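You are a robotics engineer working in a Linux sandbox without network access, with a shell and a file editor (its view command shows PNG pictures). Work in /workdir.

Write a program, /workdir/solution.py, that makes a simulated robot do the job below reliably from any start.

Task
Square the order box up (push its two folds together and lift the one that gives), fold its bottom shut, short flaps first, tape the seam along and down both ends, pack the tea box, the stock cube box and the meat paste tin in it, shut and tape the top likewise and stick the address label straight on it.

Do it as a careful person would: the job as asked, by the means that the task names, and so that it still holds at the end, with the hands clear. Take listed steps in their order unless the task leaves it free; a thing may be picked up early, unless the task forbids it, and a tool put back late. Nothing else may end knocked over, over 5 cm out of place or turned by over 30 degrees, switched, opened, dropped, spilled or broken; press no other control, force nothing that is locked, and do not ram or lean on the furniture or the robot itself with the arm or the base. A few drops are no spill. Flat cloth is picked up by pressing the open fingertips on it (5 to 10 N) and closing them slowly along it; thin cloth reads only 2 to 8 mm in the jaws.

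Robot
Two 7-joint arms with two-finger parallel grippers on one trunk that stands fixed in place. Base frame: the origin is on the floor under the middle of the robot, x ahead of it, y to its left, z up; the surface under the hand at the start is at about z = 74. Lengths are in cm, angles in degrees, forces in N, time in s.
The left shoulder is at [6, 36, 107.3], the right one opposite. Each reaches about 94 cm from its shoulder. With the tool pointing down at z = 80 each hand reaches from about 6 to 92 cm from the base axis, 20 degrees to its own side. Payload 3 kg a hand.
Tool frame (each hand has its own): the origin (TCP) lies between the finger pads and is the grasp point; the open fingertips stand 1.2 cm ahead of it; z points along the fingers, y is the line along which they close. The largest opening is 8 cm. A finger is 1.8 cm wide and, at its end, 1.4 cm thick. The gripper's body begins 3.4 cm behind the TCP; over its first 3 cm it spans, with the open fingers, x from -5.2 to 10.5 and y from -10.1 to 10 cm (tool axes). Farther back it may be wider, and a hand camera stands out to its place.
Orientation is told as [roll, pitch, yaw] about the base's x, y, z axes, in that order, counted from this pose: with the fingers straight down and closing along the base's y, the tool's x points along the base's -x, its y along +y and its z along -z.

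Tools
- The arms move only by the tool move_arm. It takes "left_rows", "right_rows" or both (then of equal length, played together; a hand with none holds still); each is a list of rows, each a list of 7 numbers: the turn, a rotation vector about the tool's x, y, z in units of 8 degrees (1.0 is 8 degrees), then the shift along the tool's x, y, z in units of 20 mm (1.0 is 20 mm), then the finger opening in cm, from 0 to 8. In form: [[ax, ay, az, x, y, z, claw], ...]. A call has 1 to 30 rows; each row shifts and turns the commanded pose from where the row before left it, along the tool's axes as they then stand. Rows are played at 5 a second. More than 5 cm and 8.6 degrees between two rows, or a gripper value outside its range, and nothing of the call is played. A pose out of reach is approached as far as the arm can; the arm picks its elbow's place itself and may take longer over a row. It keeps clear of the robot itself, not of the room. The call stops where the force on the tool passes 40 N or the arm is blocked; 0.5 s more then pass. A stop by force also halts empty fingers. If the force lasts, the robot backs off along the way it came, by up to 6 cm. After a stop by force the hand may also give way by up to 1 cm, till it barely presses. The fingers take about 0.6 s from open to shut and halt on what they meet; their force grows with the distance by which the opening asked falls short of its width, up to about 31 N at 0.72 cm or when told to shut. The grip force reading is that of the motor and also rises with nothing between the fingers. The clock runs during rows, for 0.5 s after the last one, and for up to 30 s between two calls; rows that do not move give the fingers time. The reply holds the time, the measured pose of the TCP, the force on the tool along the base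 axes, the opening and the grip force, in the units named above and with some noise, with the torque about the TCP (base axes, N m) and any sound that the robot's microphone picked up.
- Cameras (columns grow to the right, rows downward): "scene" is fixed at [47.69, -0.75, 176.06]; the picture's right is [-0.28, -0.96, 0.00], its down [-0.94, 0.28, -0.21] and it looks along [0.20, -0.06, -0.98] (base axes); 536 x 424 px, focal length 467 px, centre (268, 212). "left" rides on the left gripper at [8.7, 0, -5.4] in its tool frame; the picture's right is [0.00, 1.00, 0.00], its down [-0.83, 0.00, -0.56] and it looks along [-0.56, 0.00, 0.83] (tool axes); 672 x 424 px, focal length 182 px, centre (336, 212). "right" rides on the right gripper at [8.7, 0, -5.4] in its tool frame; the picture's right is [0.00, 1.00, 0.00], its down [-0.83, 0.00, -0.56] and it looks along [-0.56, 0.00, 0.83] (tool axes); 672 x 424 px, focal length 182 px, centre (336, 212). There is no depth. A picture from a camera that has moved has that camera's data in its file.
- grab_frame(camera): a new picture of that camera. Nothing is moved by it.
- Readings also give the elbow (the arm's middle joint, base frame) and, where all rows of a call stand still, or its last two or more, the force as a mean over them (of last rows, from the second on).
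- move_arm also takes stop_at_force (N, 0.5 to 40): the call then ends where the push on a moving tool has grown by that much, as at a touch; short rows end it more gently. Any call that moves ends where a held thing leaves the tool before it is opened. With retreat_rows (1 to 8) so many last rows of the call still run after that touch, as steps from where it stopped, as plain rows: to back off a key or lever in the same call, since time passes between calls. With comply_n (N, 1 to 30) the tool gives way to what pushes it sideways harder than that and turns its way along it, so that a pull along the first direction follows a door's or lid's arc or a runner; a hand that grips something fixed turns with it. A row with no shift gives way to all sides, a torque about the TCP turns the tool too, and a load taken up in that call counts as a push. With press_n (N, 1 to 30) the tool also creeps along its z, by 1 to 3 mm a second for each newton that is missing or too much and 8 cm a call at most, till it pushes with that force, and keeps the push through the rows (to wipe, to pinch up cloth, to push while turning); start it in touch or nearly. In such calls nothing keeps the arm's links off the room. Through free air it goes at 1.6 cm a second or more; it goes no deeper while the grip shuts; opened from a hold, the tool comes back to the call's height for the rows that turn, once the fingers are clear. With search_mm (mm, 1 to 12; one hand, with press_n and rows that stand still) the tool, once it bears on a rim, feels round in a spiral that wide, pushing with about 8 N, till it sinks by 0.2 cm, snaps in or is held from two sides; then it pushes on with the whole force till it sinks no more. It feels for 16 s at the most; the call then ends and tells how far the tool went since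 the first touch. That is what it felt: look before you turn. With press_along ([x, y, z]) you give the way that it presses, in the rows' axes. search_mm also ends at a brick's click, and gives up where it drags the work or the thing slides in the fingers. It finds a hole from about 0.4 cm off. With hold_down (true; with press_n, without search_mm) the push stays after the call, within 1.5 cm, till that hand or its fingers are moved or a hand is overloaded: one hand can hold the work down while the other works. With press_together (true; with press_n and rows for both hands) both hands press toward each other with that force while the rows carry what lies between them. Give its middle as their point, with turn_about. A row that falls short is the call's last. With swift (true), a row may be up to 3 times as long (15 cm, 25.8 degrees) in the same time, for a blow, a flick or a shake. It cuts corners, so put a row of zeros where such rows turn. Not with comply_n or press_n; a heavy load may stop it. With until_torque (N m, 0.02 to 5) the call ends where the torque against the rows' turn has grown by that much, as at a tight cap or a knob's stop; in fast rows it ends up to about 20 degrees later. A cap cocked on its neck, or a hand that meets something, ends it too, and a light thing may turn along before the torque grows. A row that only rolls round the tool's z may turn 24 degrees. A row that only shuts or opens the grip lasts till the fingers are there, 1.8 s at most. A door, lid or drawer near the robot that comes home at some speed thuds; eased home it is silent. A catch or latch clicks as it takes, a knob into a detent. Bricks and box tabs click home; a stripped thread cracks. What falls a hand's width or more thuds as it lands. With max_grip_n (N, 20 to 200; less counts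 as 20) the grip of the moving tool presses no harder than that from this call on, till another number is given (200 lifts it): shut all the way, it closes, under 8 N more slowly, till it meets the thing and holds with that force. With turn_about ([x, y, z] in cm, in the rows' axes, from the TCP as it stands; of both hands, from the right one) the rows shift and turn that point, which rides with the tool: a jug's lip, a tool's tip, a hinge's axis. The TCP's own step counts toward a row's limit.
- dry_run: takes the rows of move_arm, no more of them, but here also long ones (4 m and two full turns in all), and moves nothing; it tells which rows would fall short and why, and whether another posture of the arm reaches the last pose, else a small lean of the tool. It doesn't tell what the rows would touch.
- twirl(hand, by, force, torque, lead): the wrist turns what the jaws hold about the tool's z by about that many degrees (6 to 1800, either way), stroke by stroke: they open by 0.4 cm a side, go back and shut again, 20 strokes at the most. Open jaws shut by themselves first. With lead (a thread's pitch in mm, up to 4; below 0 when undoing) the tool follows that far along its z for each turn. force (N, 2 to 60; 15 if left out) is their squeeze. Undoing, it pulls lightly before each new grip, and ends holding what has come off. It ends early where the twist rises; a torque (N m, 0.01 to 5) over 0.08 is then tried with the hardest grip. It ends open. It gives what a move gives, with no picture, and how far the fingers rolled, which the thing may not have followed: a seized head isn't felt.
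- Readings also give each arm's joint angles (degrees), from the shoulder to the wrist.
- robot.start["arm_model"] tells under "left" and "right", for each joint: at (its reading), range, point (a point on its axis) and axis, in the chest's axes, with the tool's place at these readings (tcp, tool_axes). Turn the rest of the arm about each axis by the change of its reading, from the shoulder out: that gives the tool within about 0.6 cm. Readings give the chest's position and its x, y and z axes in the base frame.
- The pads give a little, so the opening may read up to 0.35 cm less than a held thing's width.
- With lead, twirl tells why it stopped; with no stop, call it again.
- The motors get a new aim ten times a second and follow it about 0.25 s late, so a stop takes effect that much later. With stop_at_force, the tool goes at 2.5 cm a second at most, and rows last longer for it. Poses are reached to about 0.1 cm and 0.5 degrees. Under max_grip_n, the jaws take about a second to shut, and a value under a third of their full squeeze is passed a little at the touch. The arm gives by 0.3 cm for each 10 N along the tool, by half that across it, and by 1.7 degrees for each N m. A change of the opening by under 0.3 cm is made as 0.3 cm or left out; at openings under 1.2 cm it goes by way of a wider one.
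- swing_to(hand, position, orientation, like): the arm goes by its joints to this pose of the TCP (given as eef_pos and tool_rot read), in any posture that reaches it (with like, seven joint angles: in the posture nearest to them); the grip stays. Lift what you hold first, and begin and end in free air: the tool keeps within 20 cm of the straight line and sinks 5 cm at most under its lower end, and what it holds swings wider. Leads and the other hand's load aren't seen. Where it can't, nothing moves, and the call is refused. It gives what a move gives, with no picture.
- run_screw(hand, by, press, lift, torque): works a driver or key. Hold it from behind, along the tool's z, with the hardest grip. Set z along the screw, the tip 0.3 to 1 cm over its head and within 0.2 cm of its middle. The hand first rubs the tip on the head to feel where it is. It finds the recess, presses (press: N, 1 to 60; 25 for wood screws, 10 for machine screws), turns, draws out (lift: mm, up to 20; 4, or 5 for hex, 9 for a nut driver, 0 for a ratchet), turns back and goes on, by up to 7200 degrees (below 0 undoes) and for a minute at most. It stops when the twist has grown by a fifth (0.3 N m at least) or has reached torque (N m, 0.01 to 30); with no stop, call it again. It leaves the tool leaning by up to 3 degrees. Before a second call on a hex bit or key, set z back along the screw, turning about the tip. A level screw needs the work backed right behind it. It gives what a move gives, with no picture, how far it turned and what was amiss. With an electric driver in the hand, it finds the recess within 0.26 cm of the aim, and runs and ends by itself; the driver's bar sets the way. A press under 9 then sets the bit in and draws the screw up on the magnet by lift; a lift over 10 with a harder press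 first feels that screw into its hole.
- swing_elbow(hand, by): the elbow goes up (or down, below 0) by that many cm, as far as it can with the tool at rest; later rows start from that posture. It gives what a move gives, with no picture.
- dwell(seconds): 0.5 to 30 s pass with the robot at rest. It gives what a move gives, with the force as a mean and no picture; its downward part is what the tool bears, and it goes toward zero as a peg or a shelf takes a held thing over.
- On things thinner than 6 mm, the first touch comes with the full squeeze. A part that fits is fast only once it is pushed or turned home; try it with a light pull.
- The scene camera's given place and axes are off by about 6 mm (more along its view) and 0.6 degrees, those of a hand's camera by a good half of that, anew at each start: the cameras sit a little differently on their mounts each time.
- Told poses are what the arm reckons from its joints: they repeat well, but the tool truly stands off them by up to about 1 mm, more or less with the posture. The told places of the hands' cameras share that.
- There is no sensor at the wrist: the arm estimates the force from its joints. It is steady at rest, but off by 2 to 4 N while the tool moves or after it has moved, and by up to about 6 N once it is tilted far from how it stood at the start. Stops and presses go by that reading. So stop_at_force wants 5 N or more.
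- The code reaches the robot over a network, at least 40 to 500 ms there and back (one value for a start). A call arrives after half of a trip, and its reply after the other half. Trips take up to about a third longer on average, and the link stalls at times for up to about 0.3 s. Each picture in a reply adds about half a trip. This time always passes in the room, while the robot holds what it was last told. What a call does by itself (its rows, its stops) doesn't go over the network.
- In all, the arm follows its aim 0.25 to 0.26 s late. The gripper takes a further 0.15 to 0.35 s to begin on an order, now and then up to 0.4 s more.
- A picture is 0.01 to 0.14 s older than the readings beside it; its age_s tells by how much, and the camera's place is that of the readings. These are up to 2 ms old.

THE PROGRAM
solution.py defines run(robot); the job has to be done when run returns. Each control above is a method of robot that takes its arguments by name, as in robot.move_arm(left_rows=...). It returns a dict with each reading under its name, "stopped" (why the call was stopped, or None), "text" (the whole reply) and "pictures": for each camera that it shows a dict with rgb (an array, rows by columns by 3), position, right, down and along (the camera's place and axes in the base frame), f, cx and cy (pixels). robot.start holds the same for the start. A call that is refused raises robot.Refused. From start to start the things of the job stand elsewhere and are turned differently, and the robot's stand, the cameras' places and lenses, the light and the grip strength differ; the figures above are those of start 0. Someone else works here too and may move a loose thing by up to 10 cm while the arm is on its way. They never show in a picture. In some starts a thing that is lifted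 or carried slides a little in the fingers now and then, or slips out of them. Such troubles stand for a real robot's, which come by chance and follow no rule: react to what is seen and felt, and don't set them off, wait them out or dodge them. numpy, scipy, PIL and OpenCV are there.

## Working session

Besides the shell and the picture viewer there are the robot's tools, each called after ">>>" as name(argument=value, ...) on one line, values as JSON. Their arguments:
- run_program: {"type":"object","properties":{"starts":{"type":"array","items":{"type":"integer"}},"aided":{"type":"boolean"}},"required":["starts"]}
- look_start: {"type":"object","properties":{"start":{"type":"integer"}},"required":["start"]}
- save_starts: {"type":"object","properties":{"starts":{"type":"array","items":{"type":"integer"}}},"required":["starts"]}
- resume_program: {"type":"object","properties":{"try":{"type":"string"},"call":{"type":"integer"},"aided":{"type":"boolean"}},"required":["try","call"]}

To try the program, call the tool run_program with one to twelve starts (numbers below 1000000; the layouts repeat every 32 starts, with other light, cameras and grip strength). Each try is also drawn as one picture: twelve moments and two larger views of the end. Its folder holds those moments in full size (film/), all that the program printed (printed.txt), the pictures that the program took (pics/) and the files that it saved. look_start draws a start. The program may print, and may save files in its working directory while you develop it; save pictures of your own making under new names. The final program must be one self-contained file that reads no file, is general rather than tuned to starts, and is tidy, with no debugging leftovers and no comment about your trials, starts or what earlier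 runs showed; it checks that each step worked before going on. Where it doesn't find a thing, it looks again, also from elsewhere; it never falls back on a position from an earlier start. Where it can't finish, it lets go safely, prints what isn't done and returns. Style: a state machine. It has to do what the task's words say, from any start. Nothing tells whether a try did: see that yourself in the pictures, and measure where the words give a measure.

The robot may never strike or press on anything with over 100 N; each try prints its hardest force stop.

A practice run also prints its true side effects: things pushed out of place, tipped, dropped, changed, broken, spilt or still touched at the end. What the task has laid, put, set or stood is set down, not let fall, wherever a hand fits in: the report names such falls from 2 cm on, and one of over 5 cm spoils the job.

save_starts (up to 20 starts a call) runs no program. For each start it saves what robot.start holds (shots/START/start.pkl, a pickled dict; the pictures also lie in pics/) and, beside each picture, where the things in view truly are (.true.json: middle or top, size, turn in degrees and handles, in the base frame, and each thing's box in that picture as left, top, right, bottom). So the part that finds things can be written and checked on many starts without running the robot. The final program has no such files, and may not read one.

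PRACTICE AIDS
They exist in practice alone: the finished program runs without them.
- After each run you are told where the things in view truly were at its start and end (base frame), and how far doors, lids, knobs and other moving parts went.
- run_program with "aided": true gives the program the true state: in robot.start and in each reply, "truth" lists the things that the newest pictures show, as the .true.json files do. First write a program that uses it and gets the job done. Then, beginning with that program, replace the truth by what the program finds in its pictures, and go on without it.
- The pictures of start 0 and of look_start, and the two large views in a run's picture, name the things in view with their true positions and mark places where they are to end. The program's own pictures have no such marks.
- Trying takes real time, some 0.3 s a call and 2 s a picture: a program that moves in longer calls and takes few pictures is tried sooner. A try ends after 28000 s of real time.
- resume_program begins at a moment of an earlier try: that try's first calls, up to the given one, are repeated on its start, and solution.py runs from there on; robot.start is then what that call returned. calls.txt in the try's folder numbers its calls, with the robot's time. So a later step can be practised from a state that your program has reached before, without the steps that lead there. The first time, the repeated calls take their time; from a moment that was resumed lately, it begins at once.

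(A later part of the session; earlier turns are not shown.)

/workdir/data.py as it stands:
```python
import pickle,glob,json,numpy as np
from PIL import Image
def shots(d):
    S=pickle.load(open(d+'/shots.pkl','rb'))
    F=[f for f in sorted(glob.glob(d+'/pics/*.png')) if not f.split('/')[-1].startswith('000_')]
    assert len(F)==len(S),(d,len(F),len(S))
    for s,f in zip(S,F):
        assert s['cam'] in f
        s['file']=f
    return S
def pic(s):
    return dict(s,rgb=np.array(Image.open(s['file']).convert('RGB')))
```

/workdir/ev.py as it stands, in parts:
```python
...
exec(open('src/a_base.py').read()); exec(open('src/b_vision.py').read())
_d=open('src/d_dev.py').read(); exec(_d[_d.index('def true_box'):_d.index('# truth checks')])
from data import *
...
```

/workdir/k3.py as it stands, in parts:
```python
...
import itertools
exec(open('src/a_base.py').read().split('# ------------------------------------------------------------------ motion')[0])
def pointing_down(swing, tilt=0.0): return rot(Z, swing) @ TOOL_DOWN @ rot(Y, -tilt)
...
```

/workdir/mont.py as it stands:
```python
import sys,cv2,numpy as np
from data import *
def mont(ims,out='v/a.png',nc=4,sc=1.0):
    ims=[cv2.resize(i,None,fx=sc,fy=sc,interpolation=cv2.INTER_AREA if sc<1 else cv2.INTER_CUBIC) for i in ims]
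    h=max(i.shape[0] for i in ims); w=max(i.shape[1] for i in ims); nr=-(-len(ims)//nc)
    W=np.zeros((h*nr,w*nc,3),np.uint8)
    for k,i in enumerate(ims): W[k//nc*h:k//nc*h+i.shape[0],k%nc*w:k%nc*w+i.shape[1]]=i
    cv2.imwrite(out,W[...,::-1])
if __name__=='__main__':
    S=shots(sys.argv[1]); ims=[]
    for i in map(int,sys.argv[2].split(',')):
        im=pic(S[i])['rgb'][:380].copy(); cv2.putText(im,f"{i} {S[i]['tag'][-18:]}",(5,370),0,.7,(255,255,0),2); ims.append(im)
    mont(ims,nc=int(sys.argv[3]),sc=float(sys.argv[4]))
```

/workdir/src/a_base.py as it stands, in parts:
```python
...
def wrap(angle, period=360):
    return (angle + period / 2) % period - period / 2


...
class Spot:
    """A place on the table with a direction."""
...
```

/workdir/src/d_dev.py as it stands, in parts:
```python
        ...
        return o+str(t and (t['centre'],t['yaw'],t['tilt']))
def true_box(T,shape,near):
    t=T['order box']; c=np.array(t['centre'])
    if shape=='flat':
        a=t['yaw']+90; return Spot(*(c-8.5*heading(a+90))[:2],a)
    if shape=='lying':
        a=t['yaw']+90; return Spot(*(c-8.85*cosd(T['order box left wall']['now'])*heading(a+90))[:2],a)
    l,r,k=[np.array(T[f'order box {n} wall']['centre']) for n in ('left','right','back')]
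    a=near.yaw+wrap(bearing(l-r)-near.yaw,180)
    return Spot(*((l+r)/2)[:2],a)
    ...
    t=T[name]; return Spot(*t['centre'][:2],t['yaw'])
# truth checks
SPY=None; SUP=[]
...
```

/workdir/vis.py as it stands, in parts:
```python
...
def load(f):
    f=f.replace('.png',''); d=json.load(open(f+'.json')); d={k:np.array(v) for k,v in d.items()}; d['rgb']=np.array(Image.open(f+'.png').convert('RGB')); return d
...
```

```bash
cd /workdir; grep -E "^==|BOX|THING|LABEL|TAPE|HELD|SETBACK|CAL|things" runs/064_start29/log.txt | sed -E 's/ (lbf|bbf|lw)[0-9].*//' | cut -c1-190
```

```text
== calibrate call 0 t0
   CAL ['[-0.17,-0.17,-0.19,0.08,0.01,-0.18]', '[-0.04,0.08,0.29,0.49,-0.08,-0.05]']
== survey call 18 t23
   BOX p12 flat -> flat[71.7,-10.5,-0.4] [0.91,0.94] err[0.1,0.2,-0.4]
   THING p14 tea box [58.3,22.7,95.7] [0.92,0.91] err[0.1,-0.1,0.7] ([58.2, 22.6, 76.0], 95.0, 0)
   THING p16 stock cube box [73.6,-35.8,-2.4] [0.84,0.92] err[-0.1,0.0,-1.4] ([73.7, -35.8, 75.4], -1.0, 0)
   THING p18 meat paste tin [65.3,-34.0,0.5] [1.0,1.0] err[-0.0,0.1,-0.5] ([65.4, -34.1, 75.9], 1.0, 0)
   THING p20 tape gun [75.0,-55.7,9.4] [0.98,0.98] err[0.1,-0.0,0.4] ([77.9, -53.4, 76.9], 9.0, 0)
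   THING p22 label feeder [71.3,20.8,16.2] [0.91,0.67] err[-0.1,0.5,89.2] ([70.8, 20.6, 77.7], -73.0, 0)
== square call 36 t42
   things tea[0.92,0.95]err[0.0,-0.1,0.7] stock[0.87,0.93]err[-0.1,-0.0,-1.6] meat[1.0,1.0]err[-0.1,0.1,0.0] tape[0.98,0.99]err[0.1,-0.0,0.4] label[0.9,0.65]err[-0.0,0.5,89.1]
   BOX p24 flat -> flat[71.6,-10.5,-0.5] [0.93,0.93][0.16,0.36] err[0.0,0.2,-0.5]
   BOX p26 flat -> flat[71.6,-10.9,-0.1] [0.95,0.38] err[0.0,-0.2,-0.1]
== stand_on_end call 51 t85
   things tea[0.94,0.93]err[0.1,-0.2,0.5] stock[0.0,0.96]err[-0.1,-0.0,-0.2] meat[0.0,1.0]err[-0.1,0.0,0.2] tape[0.98,1.0]err[0.1,-0.0,0.2] label[0.91,0.74]err[0.0,0.5,-89.7] MOVED 2.2
   BOX p28 lying -> lying[71.3,-16.5,-3.7] [0.86,0.97][0.05,0.18][0.19,0.32] err[0.2,0.1,0.3]
== fold_short_flaps call 64 t119
   things tea[0.92,0.69]err[0.0,-0.1,0.5] stock[0.0,0.95]err[-0.1,-0.1,-0.7] meat[0.0,1.0]err[-0.1,0.0,0.0] tape[0.29,0.98]err[0.1,-0.0,0.3] label[0.92,0.02]err[-0.1,0.4,89.6]
   BOX p30 open -> open[62.5,-9.3,-91.6] [0.81,0.89][0.11,0.19][0.72,0.81] err[-0.2,0.2,-0.4]
== fold_long_flaps call 78 t155
   things tea[0.92,0.77]err[0.0,-0.1,0.2] stock[0.0,0.95]err[-0.2,-0.1,-1.6] meat[0.0,1.0]err[-0.1,0.0,0.0] tape[0.62,0.98]err[0.1,-0.0,0.4] label[0.9,0.35]err[-0.0,0.6,89.6]
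   BOX p32 short flaps shut -> short flaps shut[62.6,-9.5,-95.1] [0.83,0.58][0.79,0.55][0.66,0.5] err[-0.0,0.1,-0.4]
   things tea[0.94,0.56]err[0.0,-0.2,0.9] stock[0.08,0.97]err[-0.1,-0.1,-1.4] meat[0.0,1.0]err[-0.1,0.0,-0.0] tape[0.0,0.98]err[0.1,-0.0,0.3] label[0.9,0.0]err[-0.1,0.4,89.7]
   BOX p34 short flaps shut -> short flaps shut[62.0,-9.5,-12.7] [0.91,0.76][0.88,0.76][0.64,0.49] err[0.2,0.1,-0.6]
== tape call 97 t203
   THING p36 tape gun [75.0,-55.8,9.4] [0.98,0.99] err[0.1,-0.0,0.4] ([77.9, -53.4, 76.9], 9.0, 0)
   things tea[0.94,0.61]err[0.1,-0.2,1.2] stock[0.08,0.97]err[-0.0,-0.1,-1.2] meat[0.05,1.0]err[-0.1,-0.0,-0.3] tape[0.98,0.98]err[0.1,-0.0,0.3] label[0.9,0.5]err[-0.1,0.5,89.6]
   BOX p38 long flaps ajar -> long flaps ajar[62.1,-9.7,-13.9] [0.93,0.75][0.62,0.5][0.78,0.47] err[0.2,0.0,-0.9]
   THING p40 tape gun [75.0,-55.6,9.1] [1.0] err[0.1,0.1,0.1] ([77.9, -53.4, 76.9], 9.0, 0)
   THING p41 tape gun [74.9,-55.6,9.3] [0.89] err[0.0,0.1,0.3] ([77.9, -53.4, 76.9], 9.0, 0)
   HELD p42 gun lifted [-3.3,1.7,0.0] ['[6.1,-0.0,-0.0]'] 9.0 0
   HELD p43 gun mid [-3.3,1.7,-0.0] ['[6.0,-0.1,-0.0]'] -15.0 90
   HELD p44 gun done [-3.4,1.7,-0.0] ['[5.9,0.0,0.0]'] -14.0 90
== inspect_tape call 149 t327
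   things tea[0.95,0.63]err[0.0,-0.1,1.2] stock[0.0,0.96]err[-0.1,-0.1,-1.4] meat[0.0,1.0]err[-0.1,0.0,0.0] tape[0.98,0.99]err[0.0,-0.0,0.3] label[0.88,0.62]err[-0.0,0.5,89.5]
   BOX p45 shut -> shut[62.5,-9.9,-12.8] [0.88,0.68][0.89,0.71] err[0.4,0.1,-1.2]
   TAPE p47 True
== turn_upright call 155 t335
   things tea[0.94,0.62]err[0.0,-0.2,1.2] stock[0.0,0.95]err[-0.1,-0.1,-1.1] meat[0.0,1.0]err[-0.1,-0.0,-0.0] tape[0.98,0.98]err[0.0,-0.0,0.4] label[0.89,0.63]err[-0.0,0.6,89.5]
   BOX p49 shut -> shut[62.5,-10.0,-12.7] [0.88,0.67] err[0.4,0.1,-1.1]
== pack call 175 t392
   things tea[0.95,0.71]err[0.0,-0.2,1.2] stock[0.0,0.95]err[-0.1,-0.1,-1.4] meat[0.0,1.0]err[-0.1,-0.0,-0.0] tape[0.98,0.98]err[0.0,-0.0,0.3] label[0.91,0.62]err[-0.1,0.5,89.5]
   BOX p51 open -> open[62.2,-9.4,13.4] [0.94,0.94] err[0.2,-0.1,0.1]
   THING p53 stock cube box [73.5,-36.2,179.0] [0.0,0.95] err[-0.2,-0.1,-1.0] ([73.7, -36.1, 75.4], 0.0, 0)
   THING p55 stock cube box [73.8,-36.1,-1.0] [0.95] err[0.1,0.0,-1.0] ([73.7, -36.1, 75.4], 0.0, 0)
   HELD p56 stock cube box [2.8,-0.1,0.8] [] 104.0 20
   THING p57 stock cube box [59.4,-10.7,104.3] [0.69] err[0.0,-0.3,0.3] ([59.1, -10.8, 76.1], 104.0, 8)
== pack call 195 t440
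   things tea[0.95,0.7]err[0.0,-0.2,1.4] meat[0.0,1.0]err[-0.2,-0.0,-0.0] tape[0.98,0.98]err[0.0,-0.0,0.3] label[0.91,0.62]err[-0.0,0.5,89.6]
   BOX p58 open -> open[62.4,-9.6,13.2] [0.78,0.92] err[0.2,0.1,0.5]
   THING p60 meat paste tin [64.5,-34.4,-0.0] [0.0,1.0] err[-0.1,0.0,-0.0] ([64.6, -34.4, 75.9], -1.0, 0)
   THING p62 meat paste tin [64.5,-34.5,-0.1] [0.9] err[-0.1,-0.1,-0.1] ([64.6, -34.4, 75.9], -1.0, 0)
   HELD p63 meat paste tin [-0.4,-0.0,1.7] [] 63.0 0
   THING p64 meat paste tin [62.3,-4.2,0.2] [0.9] err[-0.2,0.2,0.2] ([62.6, -4.2, 76.5], 63.0, 5)
== pack call 215 t486
   things tea[0.92,0.71]err[0.0,-0.2,0.9] tape[0.98,0.98]err[0.0,-0.0,0.3] label[0.89,0.62]err[-0.0,0.5,89.5]
   BOX p65 open -> open[62.4,-9.7,13.1] [0.91,0.91] err[0.2,-0.0,0.3]
   THING p67 tea box [58.4,22.6,96.3] [0.94,0.67] err[0.0,-0.2,1.3] ([58.2, 22.6, 76.0], 95.0, 0)
   things tea[0.94,0.87]err[0.1,-0.0,-0.7] MOVED 8.2 tape[0.98,0.99]err[0.0,-0.0,0.4] label[0.97,0.57]err[-0.0,0.5,89.4]
   BOX p69 open -> open[62.4,-9.6,13.2] [0.88,0.93] err[0.2,0.0,0.4]
   THING p71 tea box [56.4,30.6,95.0] [0.94,0.91] err[0.1,-0.1,-1.0] ([56.3, 30.5, 76.0], 96.0, 0)
   THING p73 tea box [56.3,30.4,96.0] [0.94] err[-0.1,-0.0,-0.0] ([56.3, 30.5, 76.0], 96.0, 0)
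   HELD p74 tea box [-0.3,0.0,1.8] [] 103.0 1
   THING p75 tea box [65.0,-12.9,101.9] [0.64] err[-0.7,0.1,-2.1] ([65.0, -12.2, 76.6], 104.0, 4)
== fold_short_flaps call 246 t554
   things tape[0.98,0.99]err[0.0,-0.0,0.4] label[0.99,0.63]err[-0.1,0.5,89.7]
   BOX p76 open -> open[62.4,-9.6,13.2] [0.88,0.91][0.69,0.73] err[0.2,-0.0,0.1]
   things tape[0.98,0.99]err[0.0,-0.0,0.3] label[0.99,0.63]err[-0.0,0.5,89.6]
   BOX p78 open -> open[62.2,-9.2,-37.4] [0.8,0.95][0.58,0.64] err[0.1,0.3,0.3]
== fold_long_flaps call 270 t607
   things tape[0.98,0.99]err[0.0,-0.0,0.3] label[0.99,0.6]err[-0.0,0.5,89.8]
   BOX p80 short flaps shut -> short flaps shut[62.1,-9.2,-37.2] [0.68,0.93][0.78,0.81][0.4,0.34] err[0.1,0.3,0.5]
   things tape[0.98,0.96]err[0.0,-0.0,0.3] label[1.0,0.6]err[-0.0,0.5,89.6]
   BOX p82 short flaps shut -> short flaps shut[62.1,-9.4,-12.7] [0.88,0.89][0.83,0.8][0.6,0.49] err[0.1,0.2,-0.7]
== tape call 289 t650
   THING p84 tape gun [75.1,-55.6,9.3] [0.98,0.98] err[-0.0,0.0,0.3] ([78.0, -53.4, 76.9], 9.0, 0)
   things tape[0.98,0.98]err[0.0,0.0,0.3] label[1.0,0.74]err[-0.0,0.5,89.6]
   BOX p86 long flaps ajar -> long flaps ajar[62.0,-9.3,-13.2] [0.92,0.86][0.54,0.39][0.57,0.72] err[0.1,0.2,-0.5]
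   THING p88 tape gun [75.2,-55.5,9.1] [1.0] err[0.1,0.1,0.1] ([78.0, -53.4, 76.9], 9.0, 0)
   THING p89 tape gun [75.0,-55.5,9.2] [0.93] err[-0.1,0.1,0.2] ([78.0, -53.4, 76.9], 9.0, 0)
   HELD p90 gun lifted [-3.2,1.8,-0.0] ['[6.2,-0.0,0.1]'] 9.0 0
   HELD p91 gun mid [-3.3,1.7,-0.1] ['[6.0,-0.0,0.0]'] -13.0 90
   HELD p92 gun done [-3.5,1.6,-0.1] ['[5.9,-0.0,-0.1]'] -14.0 90
== inspect_tape call 340 t773
   things tape[0.98,0.98]err[0.1,-0.1,0.2] label[0.99,0.8]err[-0.0,0.5,89.5]
   BOX p93 shut -> shut[62.4,-9.4,-13.4] [0.9,0.88][0.87,0.74] err[0.1,0.1,-1.3]
   TAPE p95 True
== label call 346 t785
   things tape[0.98,0.99]err[0.1,-0.1,0.1] label[1.0,0.79]err[-0.0,0.5,89.4]
   BOX p97 shut -> shut[62.4,-9.4,-13.4] [0.88,0.89] err[0.1,0.1,-1.4]
   LABEL p99 [68.2,22.1,19.1] [1.0,1.0] err[-0.0,-0.0,0.1] ([68.2, 22.1, 81.5], -71.0, 0)
   LABEL p101 [68.2,22.0,18.8] [1.0] err[-0.1,-0.1,-0.2] ([68.2, 22.1, 81.5], -71.0, 0)
== smooth_label call 364 t829
   things tape[0.98,0.98]err[0.1,-0.1,0.1] label[1.0,0.84]err[-0.0,0.5,89.3]
   BOX p102 shut -> shut[62.4,-9.2,-12.5] [0.89,0.8] err[0.1,0.3,-0.4]
   LABEL p104 [63.6,-5.3,-13.5] [1.0,1.0] err[-0.1,0.1,-0.5] ([63.7, -5.4, 84.5], -103.0, 0)
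   things tape[0.98,0.98]err[0.1,-0.2,0.0] label[1.0,0.84]err[0.0,0.5,89.4]
   BOX p106 shut -> shut[62.5,-9.3,-12.7] [0.88,0.81] err[0.1,0.2,-0.7]
   LABEL p108 [63.7,-5.3,-13.1] [1.0,1.0] err[-0.1,0.1,-0.1] ([63.8, -5.4, 84.5], -103.0, 0)
```

```bash
cd /workdir; awk '/== pack/{f=1} f' runs/064_start3/log.txt | grep -v things | cut -c1-230 | head -40; echo; awk '/== tape/{f=1} f' runs/064_start16/log.txt | grep -v things | cut -c1-200 | head -32
```

```text
== pack call 173 t352
174 t356 l[49.1,10.3,38.9] F[-2,1,0] w8.00 r[49.0,-33.9,39.0] F[0,0,0] w8.00  
   BOX p51 open -> open[62.2,-11.5,12.4] [0.96,0.92] err[0.2,0.2,0.1] bbf90 fbf90 lbf90 lw88 rbf90 ([64.2, -20.1, 79.2], -168.0, 90)
177 t359 l[49.0,10.5,39.0] F[-2,0,0] w8.00 r[49.1,-33.4,39.0] F[1,0,0] w8.00  
   THING p53 stock cube box [69.6,-36.7,1.3] [0.0,0.92] err[-0.1,-0.0,-1.7] ([69.7, -36.7, 75.4], 3.0, 0)
180 t363 r[72.4,-36.9,13.2] F[0,1,1] w8.00  
181 t364 r[72.3,-36.7,13.1] F[0,0,1] w8.00  
   THING p55 stock cube box [69.8,-36.7,3.3] [0.89] err[0.1,0.0,0.3] ([69.7, -36.7, 75.4], 3.0, 0)
183 t366 r[72.5,-36.5,6.2] F[0,1,1] w7.20  
184 t368 r[72.4,-36.5,2.1] F[0,2,0] w7.20  
185 t371 r[72.4,-36.5,2.1] F[0,2,0] w4.67  
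186 t372 r[72.4,-36.5,10.1] F[0,0,0] w4.67  
187 t376 r[66.8,-25.3,25.9] F[0,1,1] w2.53 q[2,16,9,108,-3,56,-33] stopped in row 12 (right hand): the held thing left the tool; the commanded pose is now the measured one heard: thud
188 t377 r[66.8,-25.3,25.8] F[0,1,0] w0.00  
SETBACK an arm did not reach its place
189 t378 l[49.0,10.5,39.0] F[0,-1,0] w8.00  
190 t380 r[66.8,-25.3,25.8] F[0,1,0] w1.50  
191 t381 l[49.0,10.5,39.0] F[0,-1,0] w8.00 r[66.8,-25.3,25.8] F[0,1,0] w1.50  
== pack call 191 t381
192 t384 l[49.0,10.5,39.0] F[-1,-1,0] w8.00 r[49.1,-33.5,39.0] F[0,0,1] w8.00  
   BOX p56 open -> open[62.2,-11.5,12.3] [0.98,0.94] err[0.2,0.2,0.0] bbf90 fbf90 lbf90 lw88 rbf90 ([64.2, -20.1, 79.2], -168.0, 90)
195 t387 l[49.0,10.5,39.0] F[0,-1,0] w8.00 r[48.9,-33.5,39.0] F[1,0,0] w8.00  
   THING p58 stock cube box [67.0,-27.4,37.0] [0.0,0.83] err[-0.2,0.2,-6.0] ([67.2, -27.4, 75.4], 43.0, 0)
198 t392 r[67.5,-29.0,6.2] F[0,1,1] w2.60  
199 t394 r[68.0,-29.0,5.5] F[-1,1,1] w0.99 q[-2,35,7,117,-12,17,36] stopped in row 6 (right hand): the arm was blocked (forearm on something outside); the commanded pose is now the measured one the right forearm leant on something
200 t395 r[68.7,-30.0,5.7] F[0,0,-1] w0.99 q[-3,36,8,116,-11,17,35] stopped in row 4 (right hand): the arm was blocked (forearm on something outside); the commanded pose is now the measured one the right forearm leant on something
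201 t397 r[68.6,-29.9,23.8] F[0,1,0] w0.99  the right forearm leant on something, up to 10 N | hardest press of base, trunk or arm so far: 50 N
202 t399 l[49.0,10.5,39.0] F[-2,0,0] w8.00 r[49.0,-33.5,39.1] F[-1,1,1] w7.96  hardest press of base, trunk or arm so far: 50 N
   BOX p60 open -> open[62.9,-11.5,12.3] [0.99,0.94] err[0.2,0.1,0.2] bbf90 fbf90 lbf90 lw88 rbf90 ([64.9, -20.1, 79.2], -168.0, 90)
205 t402 l[49.0,10.5,39.0] F[-2,0,0] w8.00 r[49.0,-33.5,38.9] F[-1,1,1] w7.96  hardest press of base, trunk or arm so far: 50 N
   THING p62 stock cube box [67.0,-27.3,36.7] [0.0,0.8] err[-0.1,0.2,-6.3] ([67.2, -27.4, 75.4], 43.0, 0)
208 t406 r[65.8,-28.6,14.9] F[0,1,1] w3.75 q[-7,21,14,124,-3,24,14] stopped in row 9 (right hand): the force on the tool passed its limit at 40 N (the readings are from after the stop); the commanded pose is now the measured one h
SETBACK an arm did not reach its place
209 t408 l[49.0,10.5,39.0] F[-1,1,0] w8.00  hardest press of base, trunk or arm so far: 50 N
210 t409 r[65.8,-28.7,15.0] F[0,1,2] w5.87  hardest press of base, trunk or arm so far: 50 N
211 t411 l[49.0,10.5,39.0] F[-2,1,1] w8.00 r[65.8,-28.6,25.5] F[1,0,0] w5.87  hardest press of base, trunk or arm so far: 50 N
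== pack call 211 t411
212 t413 l[49.0,10.5,39.0] F[-1,2,1] w8.00 r[49.0,-33.6,39.1] F[0,0,1] w7.96  hardest press of base, trunk or arm so far: 50 N
   BOX p64 open -> open[63.6,-11.3,12.5] [0.98,0.95] err[0.2,0.1,0.1] bbf90 fbf90 lbf90 lw88 rbf90 ([65.6, -19.9, 79.2], -168.0, 90)
215 t416 l[49.0,10.7,39.0] F[-1,0,1] w8.00 r[49.0,-33.3,39.0] F[0,0,0] w7.96  hardest press of base, trunk or arm so far: 50 N

== tape call 99 t167
100 t170 l[49.0,14.5,38.9] F[1,-1,-1] w7.99 r[49.0,-29.5,39.0] F[0,1,0] w7.99  
   THING p36 tape gun [68.6,-59.0,-1.9] [0.98,0.98] err[0.2,0.0,0.1] ([71.7, -57.3, 76.9], -2.0, 0)
103 t172 l[48.9,14.5,39.0] F[1,-1,0] w7.99 r[49.0,-29.5,39.0] F[-1,1,-1] w7.99  
   BOX p38 long flaps ajar -> long flaps ajar[62.1,-7.4,-11.8] [0.79,0.91][0.53,0.59][0.61,0.54] err[0.2,0.1,0.0] bbf44 fbf45 lbf96 lw88 rbf96 ([59.9, -15.9, 87.6], -12.0, 90)
106 t176 l[54.6,-5.8,30.4] F[0,-1,0] w7.99  
107 t179 l[54.6,-6.0,20.7] F[2,-2,12] w7.88  
108 t180 l[54.6,-6.0,20.5] F[0,0,12] w7.83  
109 t181 l[54.6,-6.0,20.3] F[0,-1,15] w7.83  
110 t182 l[54.6,-6.0,20.3] F[-1,0,19] w7.83  
111 t183 l[54.6,-6.0,20.3] F[1,-2,21] w7.83  
112 t185 r[62.5,-59.1,24.9] F[0,-2,1] w7.99  
   THING p40 tape gun [68.5,-59.0,-1.9] [0.99] err[0.1,0.0,0.1] ([71.7, -57.3, 76.9], -2.0, 0)
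114 t186 r[66.6,-58.9,15.0] F[-1,-3,2] w7.99  
   THING p41 tape gun [68.4,-59.0,-1.8] [0.9] err[0.0,0.0,0.2] ([71.7, -57.3, 76.9], -2.0, 0)
116 t188 r[68.4,-59.0,8.9] F[-1,0,0] w5.00  
117 t191 r[68.5,-59.0,2.9] F[1,-1,2] w5.00  
118 t193 r[68.5,-59.0,2.9] F[0,-1,2] w2.19  
119 t195 r[68.3,-59.0,20.8] F[0,-1,-4] w2.19  
   HELD p42 gun lifted [-3.2,1.7,1.0] ['[5.6,-0.1,-1.9]'] -2.0 18
121 t202 r[77.4,-25.9,34.2] F[-4,0,-4] w2.19  
122 t204 r[80.4,-11.2,30.2] F[-5,1,-3] w2.19  
123 t208 r[77.8,-10.7,35.6] F[-1,0,-4] w2.24  
124 t211 r[77.4,-26.0,35.6] F[-4,1,-3] w2.19  
125 t218 r[68.4,-58.9,21.0] F[-1,-1,-1] w2.19  
126 t220 r[68.5,-58.9,5.8] F[2,0,-3] w2.19  
127 t223 r[68.5,-58.9,3.2] F[-1,-1,0] w2.19 TOUCH 
128 t224 r[68.6,-58.9,3.2] F[0,0,2] w5.00  
129 t226 r[68.4,-59.0,24.0] F[0,0,0] w5.00  
SETBACK the tape did not take on the far end
130 t227 l[54.5,-6.1,20.7] F[1,0,8] w7.94  
131 t228 r[68.4,-59.0,24.0] F[0,0,0] w6.51  
```

```bash
cd /workdir; grep -E "HELD" runs/064_start{16,5,3}/log.txt | cut -c1-200; grep -E "SETBACK|MOVED" runs/064_start5/log.txt | cut -c1-250; python mont.py runs/064_start16 41,42 2 1.0
```

```text
runs/064_start16/log.txt:   HELD p42 gun lifted [-3.2,1.7,1.0] ['[5.6,-0.1,-1.9]'] -2.0 18
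runs/064_start16/log.txt:   HELD p49 gun lifted [-3.2,1.7,1.0] ['[5.6,-0.0,-1.8]'] -2.0 18
runs/064_start16/log.txt:   HELD p56 gun lifted [-3.0,1.7,1.3] ['[5.9,-0.1,-1.8]'] -2.0 19
runs/064_start16/log.txt:   HELD p63 gun lifted [-3.2,1.7,1.2] ['[5.7,-0.0,-1.8]'] -2.0 19
runs/064_start16/log.txt:   HELD p70 gun lifted [-3.2,1.7,1.0] ['[5.7,0.0,-1.9]'] -2.0 18
runs/064_start5/log.txt:   HELD p44 gun lifted [-3.5,1.7,-0.1] ['[5.9,0.0,-0.1]'] -2.0 0
runs/064_start5/log.txt:   HELD p45 gun mid [-3.5,1.8,0.0] ['[5.9,0.1,0.1]'] -14.0 90
runs/064_start5/log.txt:   HELD p46 gun done [-3.5,1.8,-0.1] ['[5.9,0.1,-0.1]'] -15.0 90
runs/064_start5/log.txt:   HELD p62 stock cube box [3.0,-0.1,0.6] [] 105.0 20
runs/064_start5/log.txt:   HELD p69 meat paste tin [-0.4,0.0,1.6] [] -4.0 0
runs/064_start5/log.txt:   HELD p78 tea box [-0.3,-0.1,1.6] [] 105.0 0
runs/064_start5/log.txt:   HELD p102 gun lifted [-3.4,1.7,-0.1] ['[5.9,-0.1,0.0]'] -2.0 0
runs/064_start5/log.txt:   HELD p103 gun mid [-3.4,1.7,0.1] ['[6.0,-0.0,0.0]'] -13.0 90
runs/064_start5/log.txt:   HELD p104 gun done [-3.5,1.7,0.1] ['[5.9,0.0,0.1]'] -12.0 90
runs/064_start3/log.txt:   HELD p42 gun lifted [-3.4,1.8,-0.1] ['[6.0,0.0,-0.0]'] -5.0 0
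runs/064_start3/log.txt:   HELD p43 gun mid [-3.4,1.8,0.1] ['[6.0,0.0,0.0]'] -13.0 90
runs/064_start3/log.txt:   HELD p44 gun done [-3.4,1.8,-0.0] ['[5.9,0.1,-0.0]'] -11.0 90
   things tea[0.86,0.71]err[0.1,-0.1,-1.3] stock[0.0,0.87]err[-0.1,0.1,-3.6] MOVED 4.3 meat[0.0,1.0]err[-0.1,-0.1,0.0] tape[0.98,1.0]err[0.1,-0.0,-0.1] label[0.98,0.62]err[-0.1,0.4,-89.8]
SETBACK the long flaps jammed on the short ones
```

View /workdir/v/a.png

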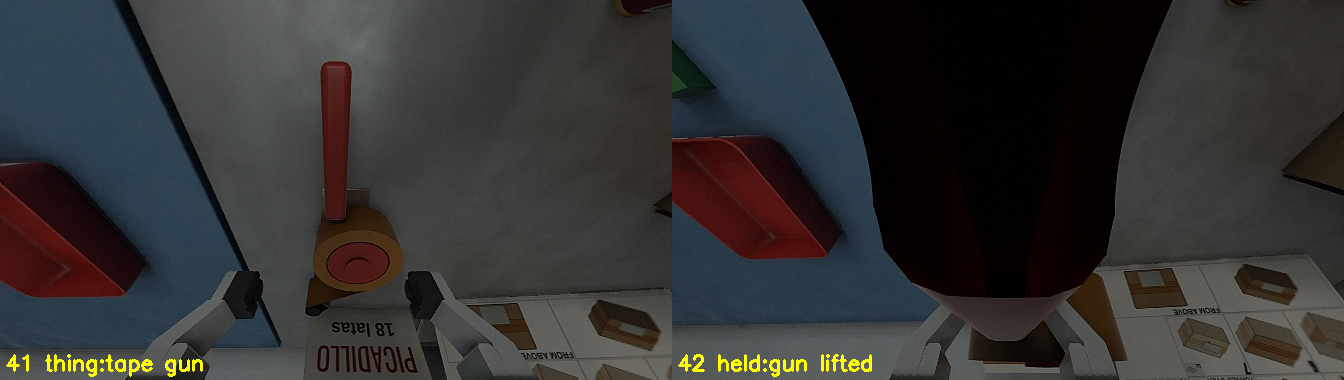

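```bash
cd /workdir; grep -E "left the tool" runs/06*/log.txt | cut -c1-200; grep -B6 -A3 "left the tool" runs/062_start{3,5,29,15,16}/log.txt | cut -c1-170 | head -20; ls runs/064_start16; for k in 3 5 16 29; do python - <<EOF
import pickle,glob
for f in sorted(glob.glob('runs/064_start$k/state_*.pkl'))[:1]:
    b=pickle.load(open(f,'rb')); print([k for k in b['reading']])
EOF
done | head -1; sed -n 116,121p runs/064_start16/calls.txt | cut -c1-200; awk '/== fold_short_flaps/{n++} n>=2' runs/064_start5/log.txt | grep -v things | cut -c1-200 | head -48
```

```text
runs/062_start0/log.txt:275 t568 l[51.6,27.0,13.0] F[-1,2,-3] w0.00 q[-91,-37,109,160,-15,-25,-27] stopped in row 3 (left hand): the held thing left the tool; the commanded pose is now the measured on
runs/064_start3/log.txt:187 t376 r[66.8,-25.3,25.9] F[0,1,1] w2.53 q[2,16,9,108,-3,56,-33] stopped in row 12 (right hand): the held thing left the tool; the commanded pose is now the measured one hear
calls.txt
errors.pkl
film
film.png
log.txt
pics
printed.txt
shots.pkl
solution.py
state_0.pkl
state_132.pkl
state_166.pkl
state_18.pkl
state_201.pkl
state_236.pkl
state_36.pkl
state_52.pkl
state_66.pkl
state_80.pkl
state_99.pkl
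['stopped', 'text', 'clock', 'left_eef_pos', 'left_tool_rot', 'left_wrist_force', 'left_torque', 'left_width', 'left_grasp_force', 'left_joint angles', 'left_elbow', 'right_eef_pos', 'right_tool_rot', 'right_wrist_force', 'right_torque', 'right_width', 'right_grasp_force', 'right_joint angles', 'right_elbow', 'chest position', 'chest axes']
116 188.0 s move_arm
117 191.1 s move_arm
118 193.1 s move_arm
119 195.3 s move_arm
120 195.4 s grab_frame
121 202.2 s move_arm
== fold_short_flaps call 256 t506
257 t510 l[48.9,13.9,39.1] F[0,-1,1] w7.97 r[49.1,-30.0,39.0] F[1,-1,-1] w7.96  
   BOX p80 open -> open[63.0,-8.1,13.9] [0.88,0.94][0.54,0.79] err[0.2,-0.0,0.1] bbf90 fbf90 lbf90 lw88 rbf90 ([65.2, -16.4, 79.2], -166.0, 90)
260 t514 r[65.0,-16.5,24.8] F[0,0,0] w4.96  
261 t515 r[65.1,-16.6,16.9] F[0,0,0] w4.96  
262 t517 r[65.1,-16.5,16.8] F[1,1,-1] w0.33  
263 t520 r[56.6,-14.9,16.8] F[2,1,0] w0.33  
264 t522 r[56.6,-14.9,16.8] F[1,0,0] w4.03  
265 t523 r[56.7,-14.9,24.9] F[2,0,-1] w4.03  
266 t524 r[62.5,-16.8,28.8] F[1,1,0] w4.03  
267 t527 l[49.0,14.0,39.0] F[0,0,0] w7.97 r[48.9,-29.9,39.0] F[3,-2,0] w8.00  
   BOX p82 open -> open[62.1,-7.7,-37.0] [0.66,0.92][0.65,0.56] err[0.1,0.3,0.5] bbf90 fbf90 lbf90 lw88 rbf90 ([56.8, -15.0, 79.2], 142.0, 90)
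270 t533 l[47.1,2.9,24.4] F[0,1,0] w7.97 r[77.1,-18.3,24.4] F[2,0,-1] w8.00  
271 t536 l[47.0,2.9,19.4] F[1,-1,1] w7.97 r[77.1,-18.4,19.4] F[2,0,-1] w8.00  
272 t541 l[52.8,-1.6,9.6] F[3,-2,3] w8.00 r[71.3,-13.8,9.6] F[-3,0,3] w8.00  
273 t542 l[52.4,-1.2,9.1] F[4,-3,3] w8.00 r[71.7,-14.1,9.1] F[-3,2,2] w8.00  
274 t543 l[51.9,-0.9,8.7] F[4,-3,3] w8.00 r[72.1,-14.3,8.8] F[-5,4,5] w8.00  
275 t544 l[51.5,-0.6,8.2] F[3,-4,1] w8.00 r[72.5,-14.4,8.7] F[-7,5,9] w8.00  
276 t546 l[51.0,-0.4,7.8] F[2,-4,1] w8.00 r[72.9,-14.6,8.6] F[-10,8,16] w8.00  
277 t547 l[50.6,0.0,7.7] F[6,-5,0] w8.00 r[73.3,-14.8,8.6] F[-11,9,19] w8.01  
278 t550 l[50.6,0.0,7.6] F[6,-5,-1] w8.00 r[73.4,-14.9,8.5] F[-10,9,18] w8.01  
279 t552 l[51.4,-0.3,12.9] F[-1,-1,1] w7.97 r[72.7,-15.1,13.0] F[1,0,0] w8.00  
280 t554 l[51.4,-0.3,24.6] F[-1,1,0] w7.97 r[72.7,-15.0,24.6] F[1,-1,-1] w8.00  
== fold_long_flaps call 280 t554
281 t558 l[49.0,14.2,39.0] F[0,1,1] w7.97 r[49.0,-29.7,38.9] F[2,-3,-1] w8.00  
   BOX p84 short flaps shut -> short flaps shut[62.9,-8.2,-35.9] [0.62,0.94][0.55,0.89][0.41,0.33] err[0.1,0.4,0.3] bbf90 fbf90 lbf90 ltf79 lw88 rbf90 rtf100 ([57.8, -15.7, 79.2], 144.0, 90)
284 t562 r[57.8,-15.2,24.9] F[0,0,0] w5.00  
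285 t564 r[57.8,-15.2,16.9] F[1,-1,1] w5.00  
286 t565 r[57.8,-15.2,16.9] F[2,-1,1] w0.33  
287 t568 r[60.1,-16.5,16.9] F[0,1,0] w0.33  
288 t570 r[60.1,-16.5,16.9] F[0,1,0] w4.03  
289 t571 r[60.2,-16.4,24.9] F[1,0,0] w4.03  
290 t572 r[58.4,-15.9,28.9] F[1,1,-1] w4.03  
291 t574 l[49.0,14.0,39.0] F[1,0,0] w7.97 r[49.0,-30.0,39.0] F[1,0,0] w8.00  
   BOX p86 short flaps shut -> short flaps shut[62.0,-8.1,-12.8] [0.86,0.76][0.81,0.7][0.52,0.48] err[0.1,-0.1,-0.8] bbf90 fbf90 lbf90 ltf79 lw88 rbf90 rtf100 ([60.4, -16.6, 79.2], 168.0, 90)
294 t580 l[64.9,4.8,25.1] F[1,1,-1] w4.98 r[58.9,-21.0,25.0] F[3,0,-1] w5.00  
295 t582 l[64.5,3.3,17.1] F[0,0,-1] w4.98 r[59.2,-19.5,16.9] F[1,-1,0] w5.00  
296 t585 l[64.1,0.6,16.8] F[1,5,0] w4.98 r[60.0,-17.0,16.3] F[0,-5,-2] w5.00 TOUCH 
SETBACK the long flaps jammed on the short ones
297 t586 l[64.0,0.6,16.8] F[2,5,0] w6.48  
298 t588 r[59.9,-17.0,16.3] F[2,-4,-1] w6.50  
299 t590 l[64.0,0.4,25.5] F[-1,2,0] w6.48 r[60.1,-16.9,25.5] F[2,-1,-1] w6.50  
== fold_short_flaps call 299 t590
300 t593 l[49.0,13.9,39.0] F[0,0,-1] w7.97 r[48.9,-30.2,38.9] F[3,0,-2] w8.00  
   BOX p88 open -> open[62.1,-7.4,-13.6] [0.84,0.68][0.86,0.77] err[0.1,-0.1,-1.0] bbf90 btf7 fbf90 lbf90 ltf79 lw88 rbf90 rtf100 ([60.3, -15.8, 79.2], 167.0, 90)
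303 t596 r[60.1,-15.8,24.8] F[0,0,0] w5.00  
304 t598 r[60.1,-15.8,16.8] F[1,0,2] w5.00  
305 t600 r[60.1,-15.8,16.8] F[1,1,1] w0.33  Exception ignored on flushing sys.stdout:
BrokenPipeError: [Errno 32] Broken pipe
Exception ignored on flushing sys.stdout:
BrokenPipeError: [Errno 32] Broken pipe
Exception ignored on flushing sys.stdout:
BrokenPipeError: [Errno 32] Broken pipe
```

```bash
cd /workdir; cat > goods.py <<'EOF'
import sys,pickle,glob,numpy as np
exec(open('src/a_base.py').read()); _d=open('src/d_dev.py').read(); exec(_d[_d.index('def true_box'):_d.index('# truth checks')])
for d in sys.argv[1:]:
    S=pickle.load(open(d+'/shots.pkl','rb'))
    for i,s in enumerate(S):
        if s['tag']=='box:open:1' and s['cam']=='right':
            T=s['known']; b=true_box(T,'open',Spot(0,0,0)); o=''; seen={t['name'] for t in s['truth']}|{t['name'] for t in S[i-1]['truth']}
            for n in ('stock cube box','meat paste tin','tea box'):
                c=np.array(T[n]['centre'])-b.centre
                if np.linalg.norm(c)<10: o+=f" {n[:4]}{'' if n in seen else '?'}({c@b.along:.1f},{c@b.across:.1f},{c[2]:.1f} y{wrap(T[n]['yaw']-b.yaw-90,180):.0f} t{T[n]['tilt']})"
            if o: print(d[5:],i,f'{b.yaw:.0f}',o)
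EOF
python goods.py runs/064_start5 runs/064_start29; awk '/== pack/{n++} n==3' runs/064_start5/log.txt | grep -v things | cut -c1-160 | head -24
```

```text
064_start5 65 14  stoc(-3.2,-0.4,2.1 y2 t8)
064_start5 72 14  stoc(-3.3,-0.5,2.1 y1 t8) meat(1.6,5.3,2.5 y71 t5)
064_start5 81 14  stoc(-3.2,-0.4,2.1 y1 t8) meat(1.5,5.4,2.5 y71 t5) tea (2.7,-3.4,3.8 y0 t27)
064_start5 83 -37  stoc(-3.2,-0.5,2.1 y1 t8) meat(1.5,5.3,2.5 y71 t5) tea (2.6,-3.4,3.8 y0 t27)
064_start5 89 -13  stoc(-3.2,-0.6,2.1 y1 t8) meat(1.5,5.3,2.5 y72 t5) tea (2.3,-3.4,3.6 y2 t35)
064_start5 91 -38  stoc(-3.3,-0.6,2.1 y1 t8) meat(1.4,5.5,2.5 y72 t4) tea (2.2,-3.4,3.6 y2 t35)
064_start29 59 13  stoc(-3.3,-0.4,2.1 y1 t8)
064_start29 66 13  stoc(-3.3,-0.4,2.1 y1 t8) meat(1.6,5.3,2.5 y-40 t5)
064_start29 70 13  stoc(-3.3,-0.4,2.1 y1 t8) meat(1.6,5.3,2.5 y-40 t5)
064_start29 77 13  stoc(-3.3,-0.4,2.1 y1 t7) meat(1.6,5.2,2.5 y-39 t5) tea (2.1,-3.1,2.6 y1 t4)
064_start29 79 -38  stoc(-3.3,-0.4,2.1 y1 t7) meat(1.6,5.2,2.5 y-39 t5) tea (2.1,-3.1,2.6 y1 t5)
== pack call 228 t455
229 t459 l[48.9,14.1,39.0] F[0,-1,0] w8.00 r[49.0,-30.0,39.0] F[2,0,-2] w7.96  
   BOX p71 open -> open[62.3,-7.9,14.2] [0.75,0.96] err[0.2,0.1,0.2] bbf90 fbf90 lbf90 lw88 rbf90 ([64.6, -16.4, 79.2], -166.0, 90)
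232 t461 l[49.0,14.0,39.0] F[0,-2,0] w8.00 r[49.0,-30.0,39.0] F[2,-1,0] w7.96  
   THING p73 tea box None [0.57,0.52]  ([76.8, 41.4, 76.0], 133.0, 0)
235 t465 l[56.0,26.0,38.1] F[-1,0,0] w8.00 r[56.0,-41.8,38.1] F[1,-1,-2] w7.96  
   THING p75 tea box [76.9,41.4,131.7] [0.86,0.44] err[-0.0,-0.1,-1.3] ([76.8, 41.4, 76.0], 133.0, 0)
238 t469 l[76.7,41.8,14.7] F[0,0,1] w8.00  
   THING p77 tea box [76.9,41.3,132.0] [1.0] err[-0.2,-0.0,-1.0] ([76.8, 41.4, 76.0], 133.0, 0)
240 t470 l[76.6,41.6,7.6] F[0,1,2] w8.00  
241 t473 l[76.7,41.6,3.6] F[0,0,0] w8.00  
242 t475 l[76.6,41.6,3.6] F[0,0,0] w5.38  
243 t478 l[76.7,41.6,11.5] F[0,0,-1] w5.38  
244 t483 l[64.1,-10.2,24.8] F[1,1,-1] w5.38  
   HELD p78 tea box [-0.3,-0.1,1.6] [] 105.0 0
246 t490 l[64.4,-10.2,10.0] F[-1,0,0] w5.38  
247 t491 l[64.7,-10.0,8.7] F[0,0,-1] w5.38  
248 t494 l[64.8,-10.0,6.8] F[0,1,1] w5.38 TOUCH 
249 t495 l[64.9,-10.3,7.3] F[0,0,0] w5.38  
250 t497 l[64.9,-10.3,6.7] F[0,0,2] w5.38 TOUCH 
251 t498 l[65.3,-10.4,7.3] F[0,1,1] w5.38  
252 t500 l[65.4,-10.4,6.7] F[-2,1,1] w5.38 TOUCH 
253 t501 l[65.6,-10.7,7.3] F[-1,1,0] w5.38  
254 t503 l[65.6,-10.7,7.3] F[0,1,1] w6.38  
```

```bash
cd /workdir; grep -B5 "slipped" runs/06[0-3]*/log.txt | cut -c1-150 | head; python - <<'EOF'
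import pickle
S=pickle.load(open('runs/064_start29/shots.pkl','rb'))
T=S[79]['known']
for n,t in T.items():
    if 'top flap' in n or 'inside' in n or 'gun' in n or 'cube' in n or 'wall' in n: print(n,{k:v for k,v in t.items() if k not in('name','box')})
import glob
for k in (3,5,16,29):
    for f in sorted(glob.glob(f'runs/064_start{k}/state_*.pkl')): pass
EOF
```

```text
order box inside {'top': [62.1, -9.6, 74.8], 'size': [22.8, 15.8], 'yaw': 142.0}
stock cube box {'centre': [59.0, -7.6, 76.1], 'size': [7.5, 4.8, 2.8], 'yaw': 53.0, 'tilt': 7, 'foot_top_z': [74.4, 77.8]}
order box back wall {'centre': [66.9, -2.3, 79.2], 'moves': 'turns', 'axis': [0.0, 0.0, -1.0], 'pivot': [57.3, 4.9, 79.2], 'now': 92.2, 'shut_open': [90.0, 0.0]}
order box back top flap {'centre': [66.9, -2.4, 88.6], 'handles': [[66.8, -2.4, 92.1]], 'moves': 'turns', 'axis': [0.79, -0.61, 0.0], 'pivot': [66.9, -2.3, 84.3], 'now': 0.6, 'shut_open': [90.0, 0.0]}
order box left wall {'centre': [71.5, -16.8, 79.2], 'moves': 'turns', 'axis': [0.0, 0.0, -1.0], 'pivot': [76.3, -9.8, 79.2], 'now': 87.8, 'shut_open': [90.0, 0.0]}
red tape gun {'centre': [78.0, -53.4, 76.9], 'size': [30.7, 12.5, 5.8], 'yaw': 9.0, 'tilt': 0, 'foot_top_z': [74.0, 79.8], 'handles': [[69.1, -56.6, 76.9]]}
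order box left top flap {'centre': [71.5, -16.9, 88.2], 'handles': [[71.5, -16.9, 91.7]], 'moves': 'turns', 'axis': [-0.58, -0.81, 0.0], 'pivot': [71.5, -16.8, 83.9], 'now': -0.6, 'shut_open': [90.0, 0.0]}
order box front top flap {'centre': [56.7, -16.4, 88.6], 'handles': [[56.7, -16.5, 92.1]], 'moves': 'turns', 'axis': [-0.79, 0.61, 0.0], 'pivot': [56.7, -16.4, 84.3], 'now': -0.3, 'shut_open': [90.0, 0.0]}
order box right wall {'centre': [52.2, -1.9, 79.2], 'moves': 'turns', 'axis': [0.0, 0.0, -1.0], 'pivot': [47.4, -8.9, 79.2], 'now': 87.8, 'shut_open': [90.0, 0.0]}
order box right top flap {'centre': [52.2, -1.9, 88.2], 'handles': [[52.2, -1.9, 91.7]], 'moves': 'turns', 'axis': [0.58, 0.81, 0.0], 'pivot': [52.2, -1.9, 83.9], 'now': 0.3, 'shut_open': [90.0, 0.0]}
```

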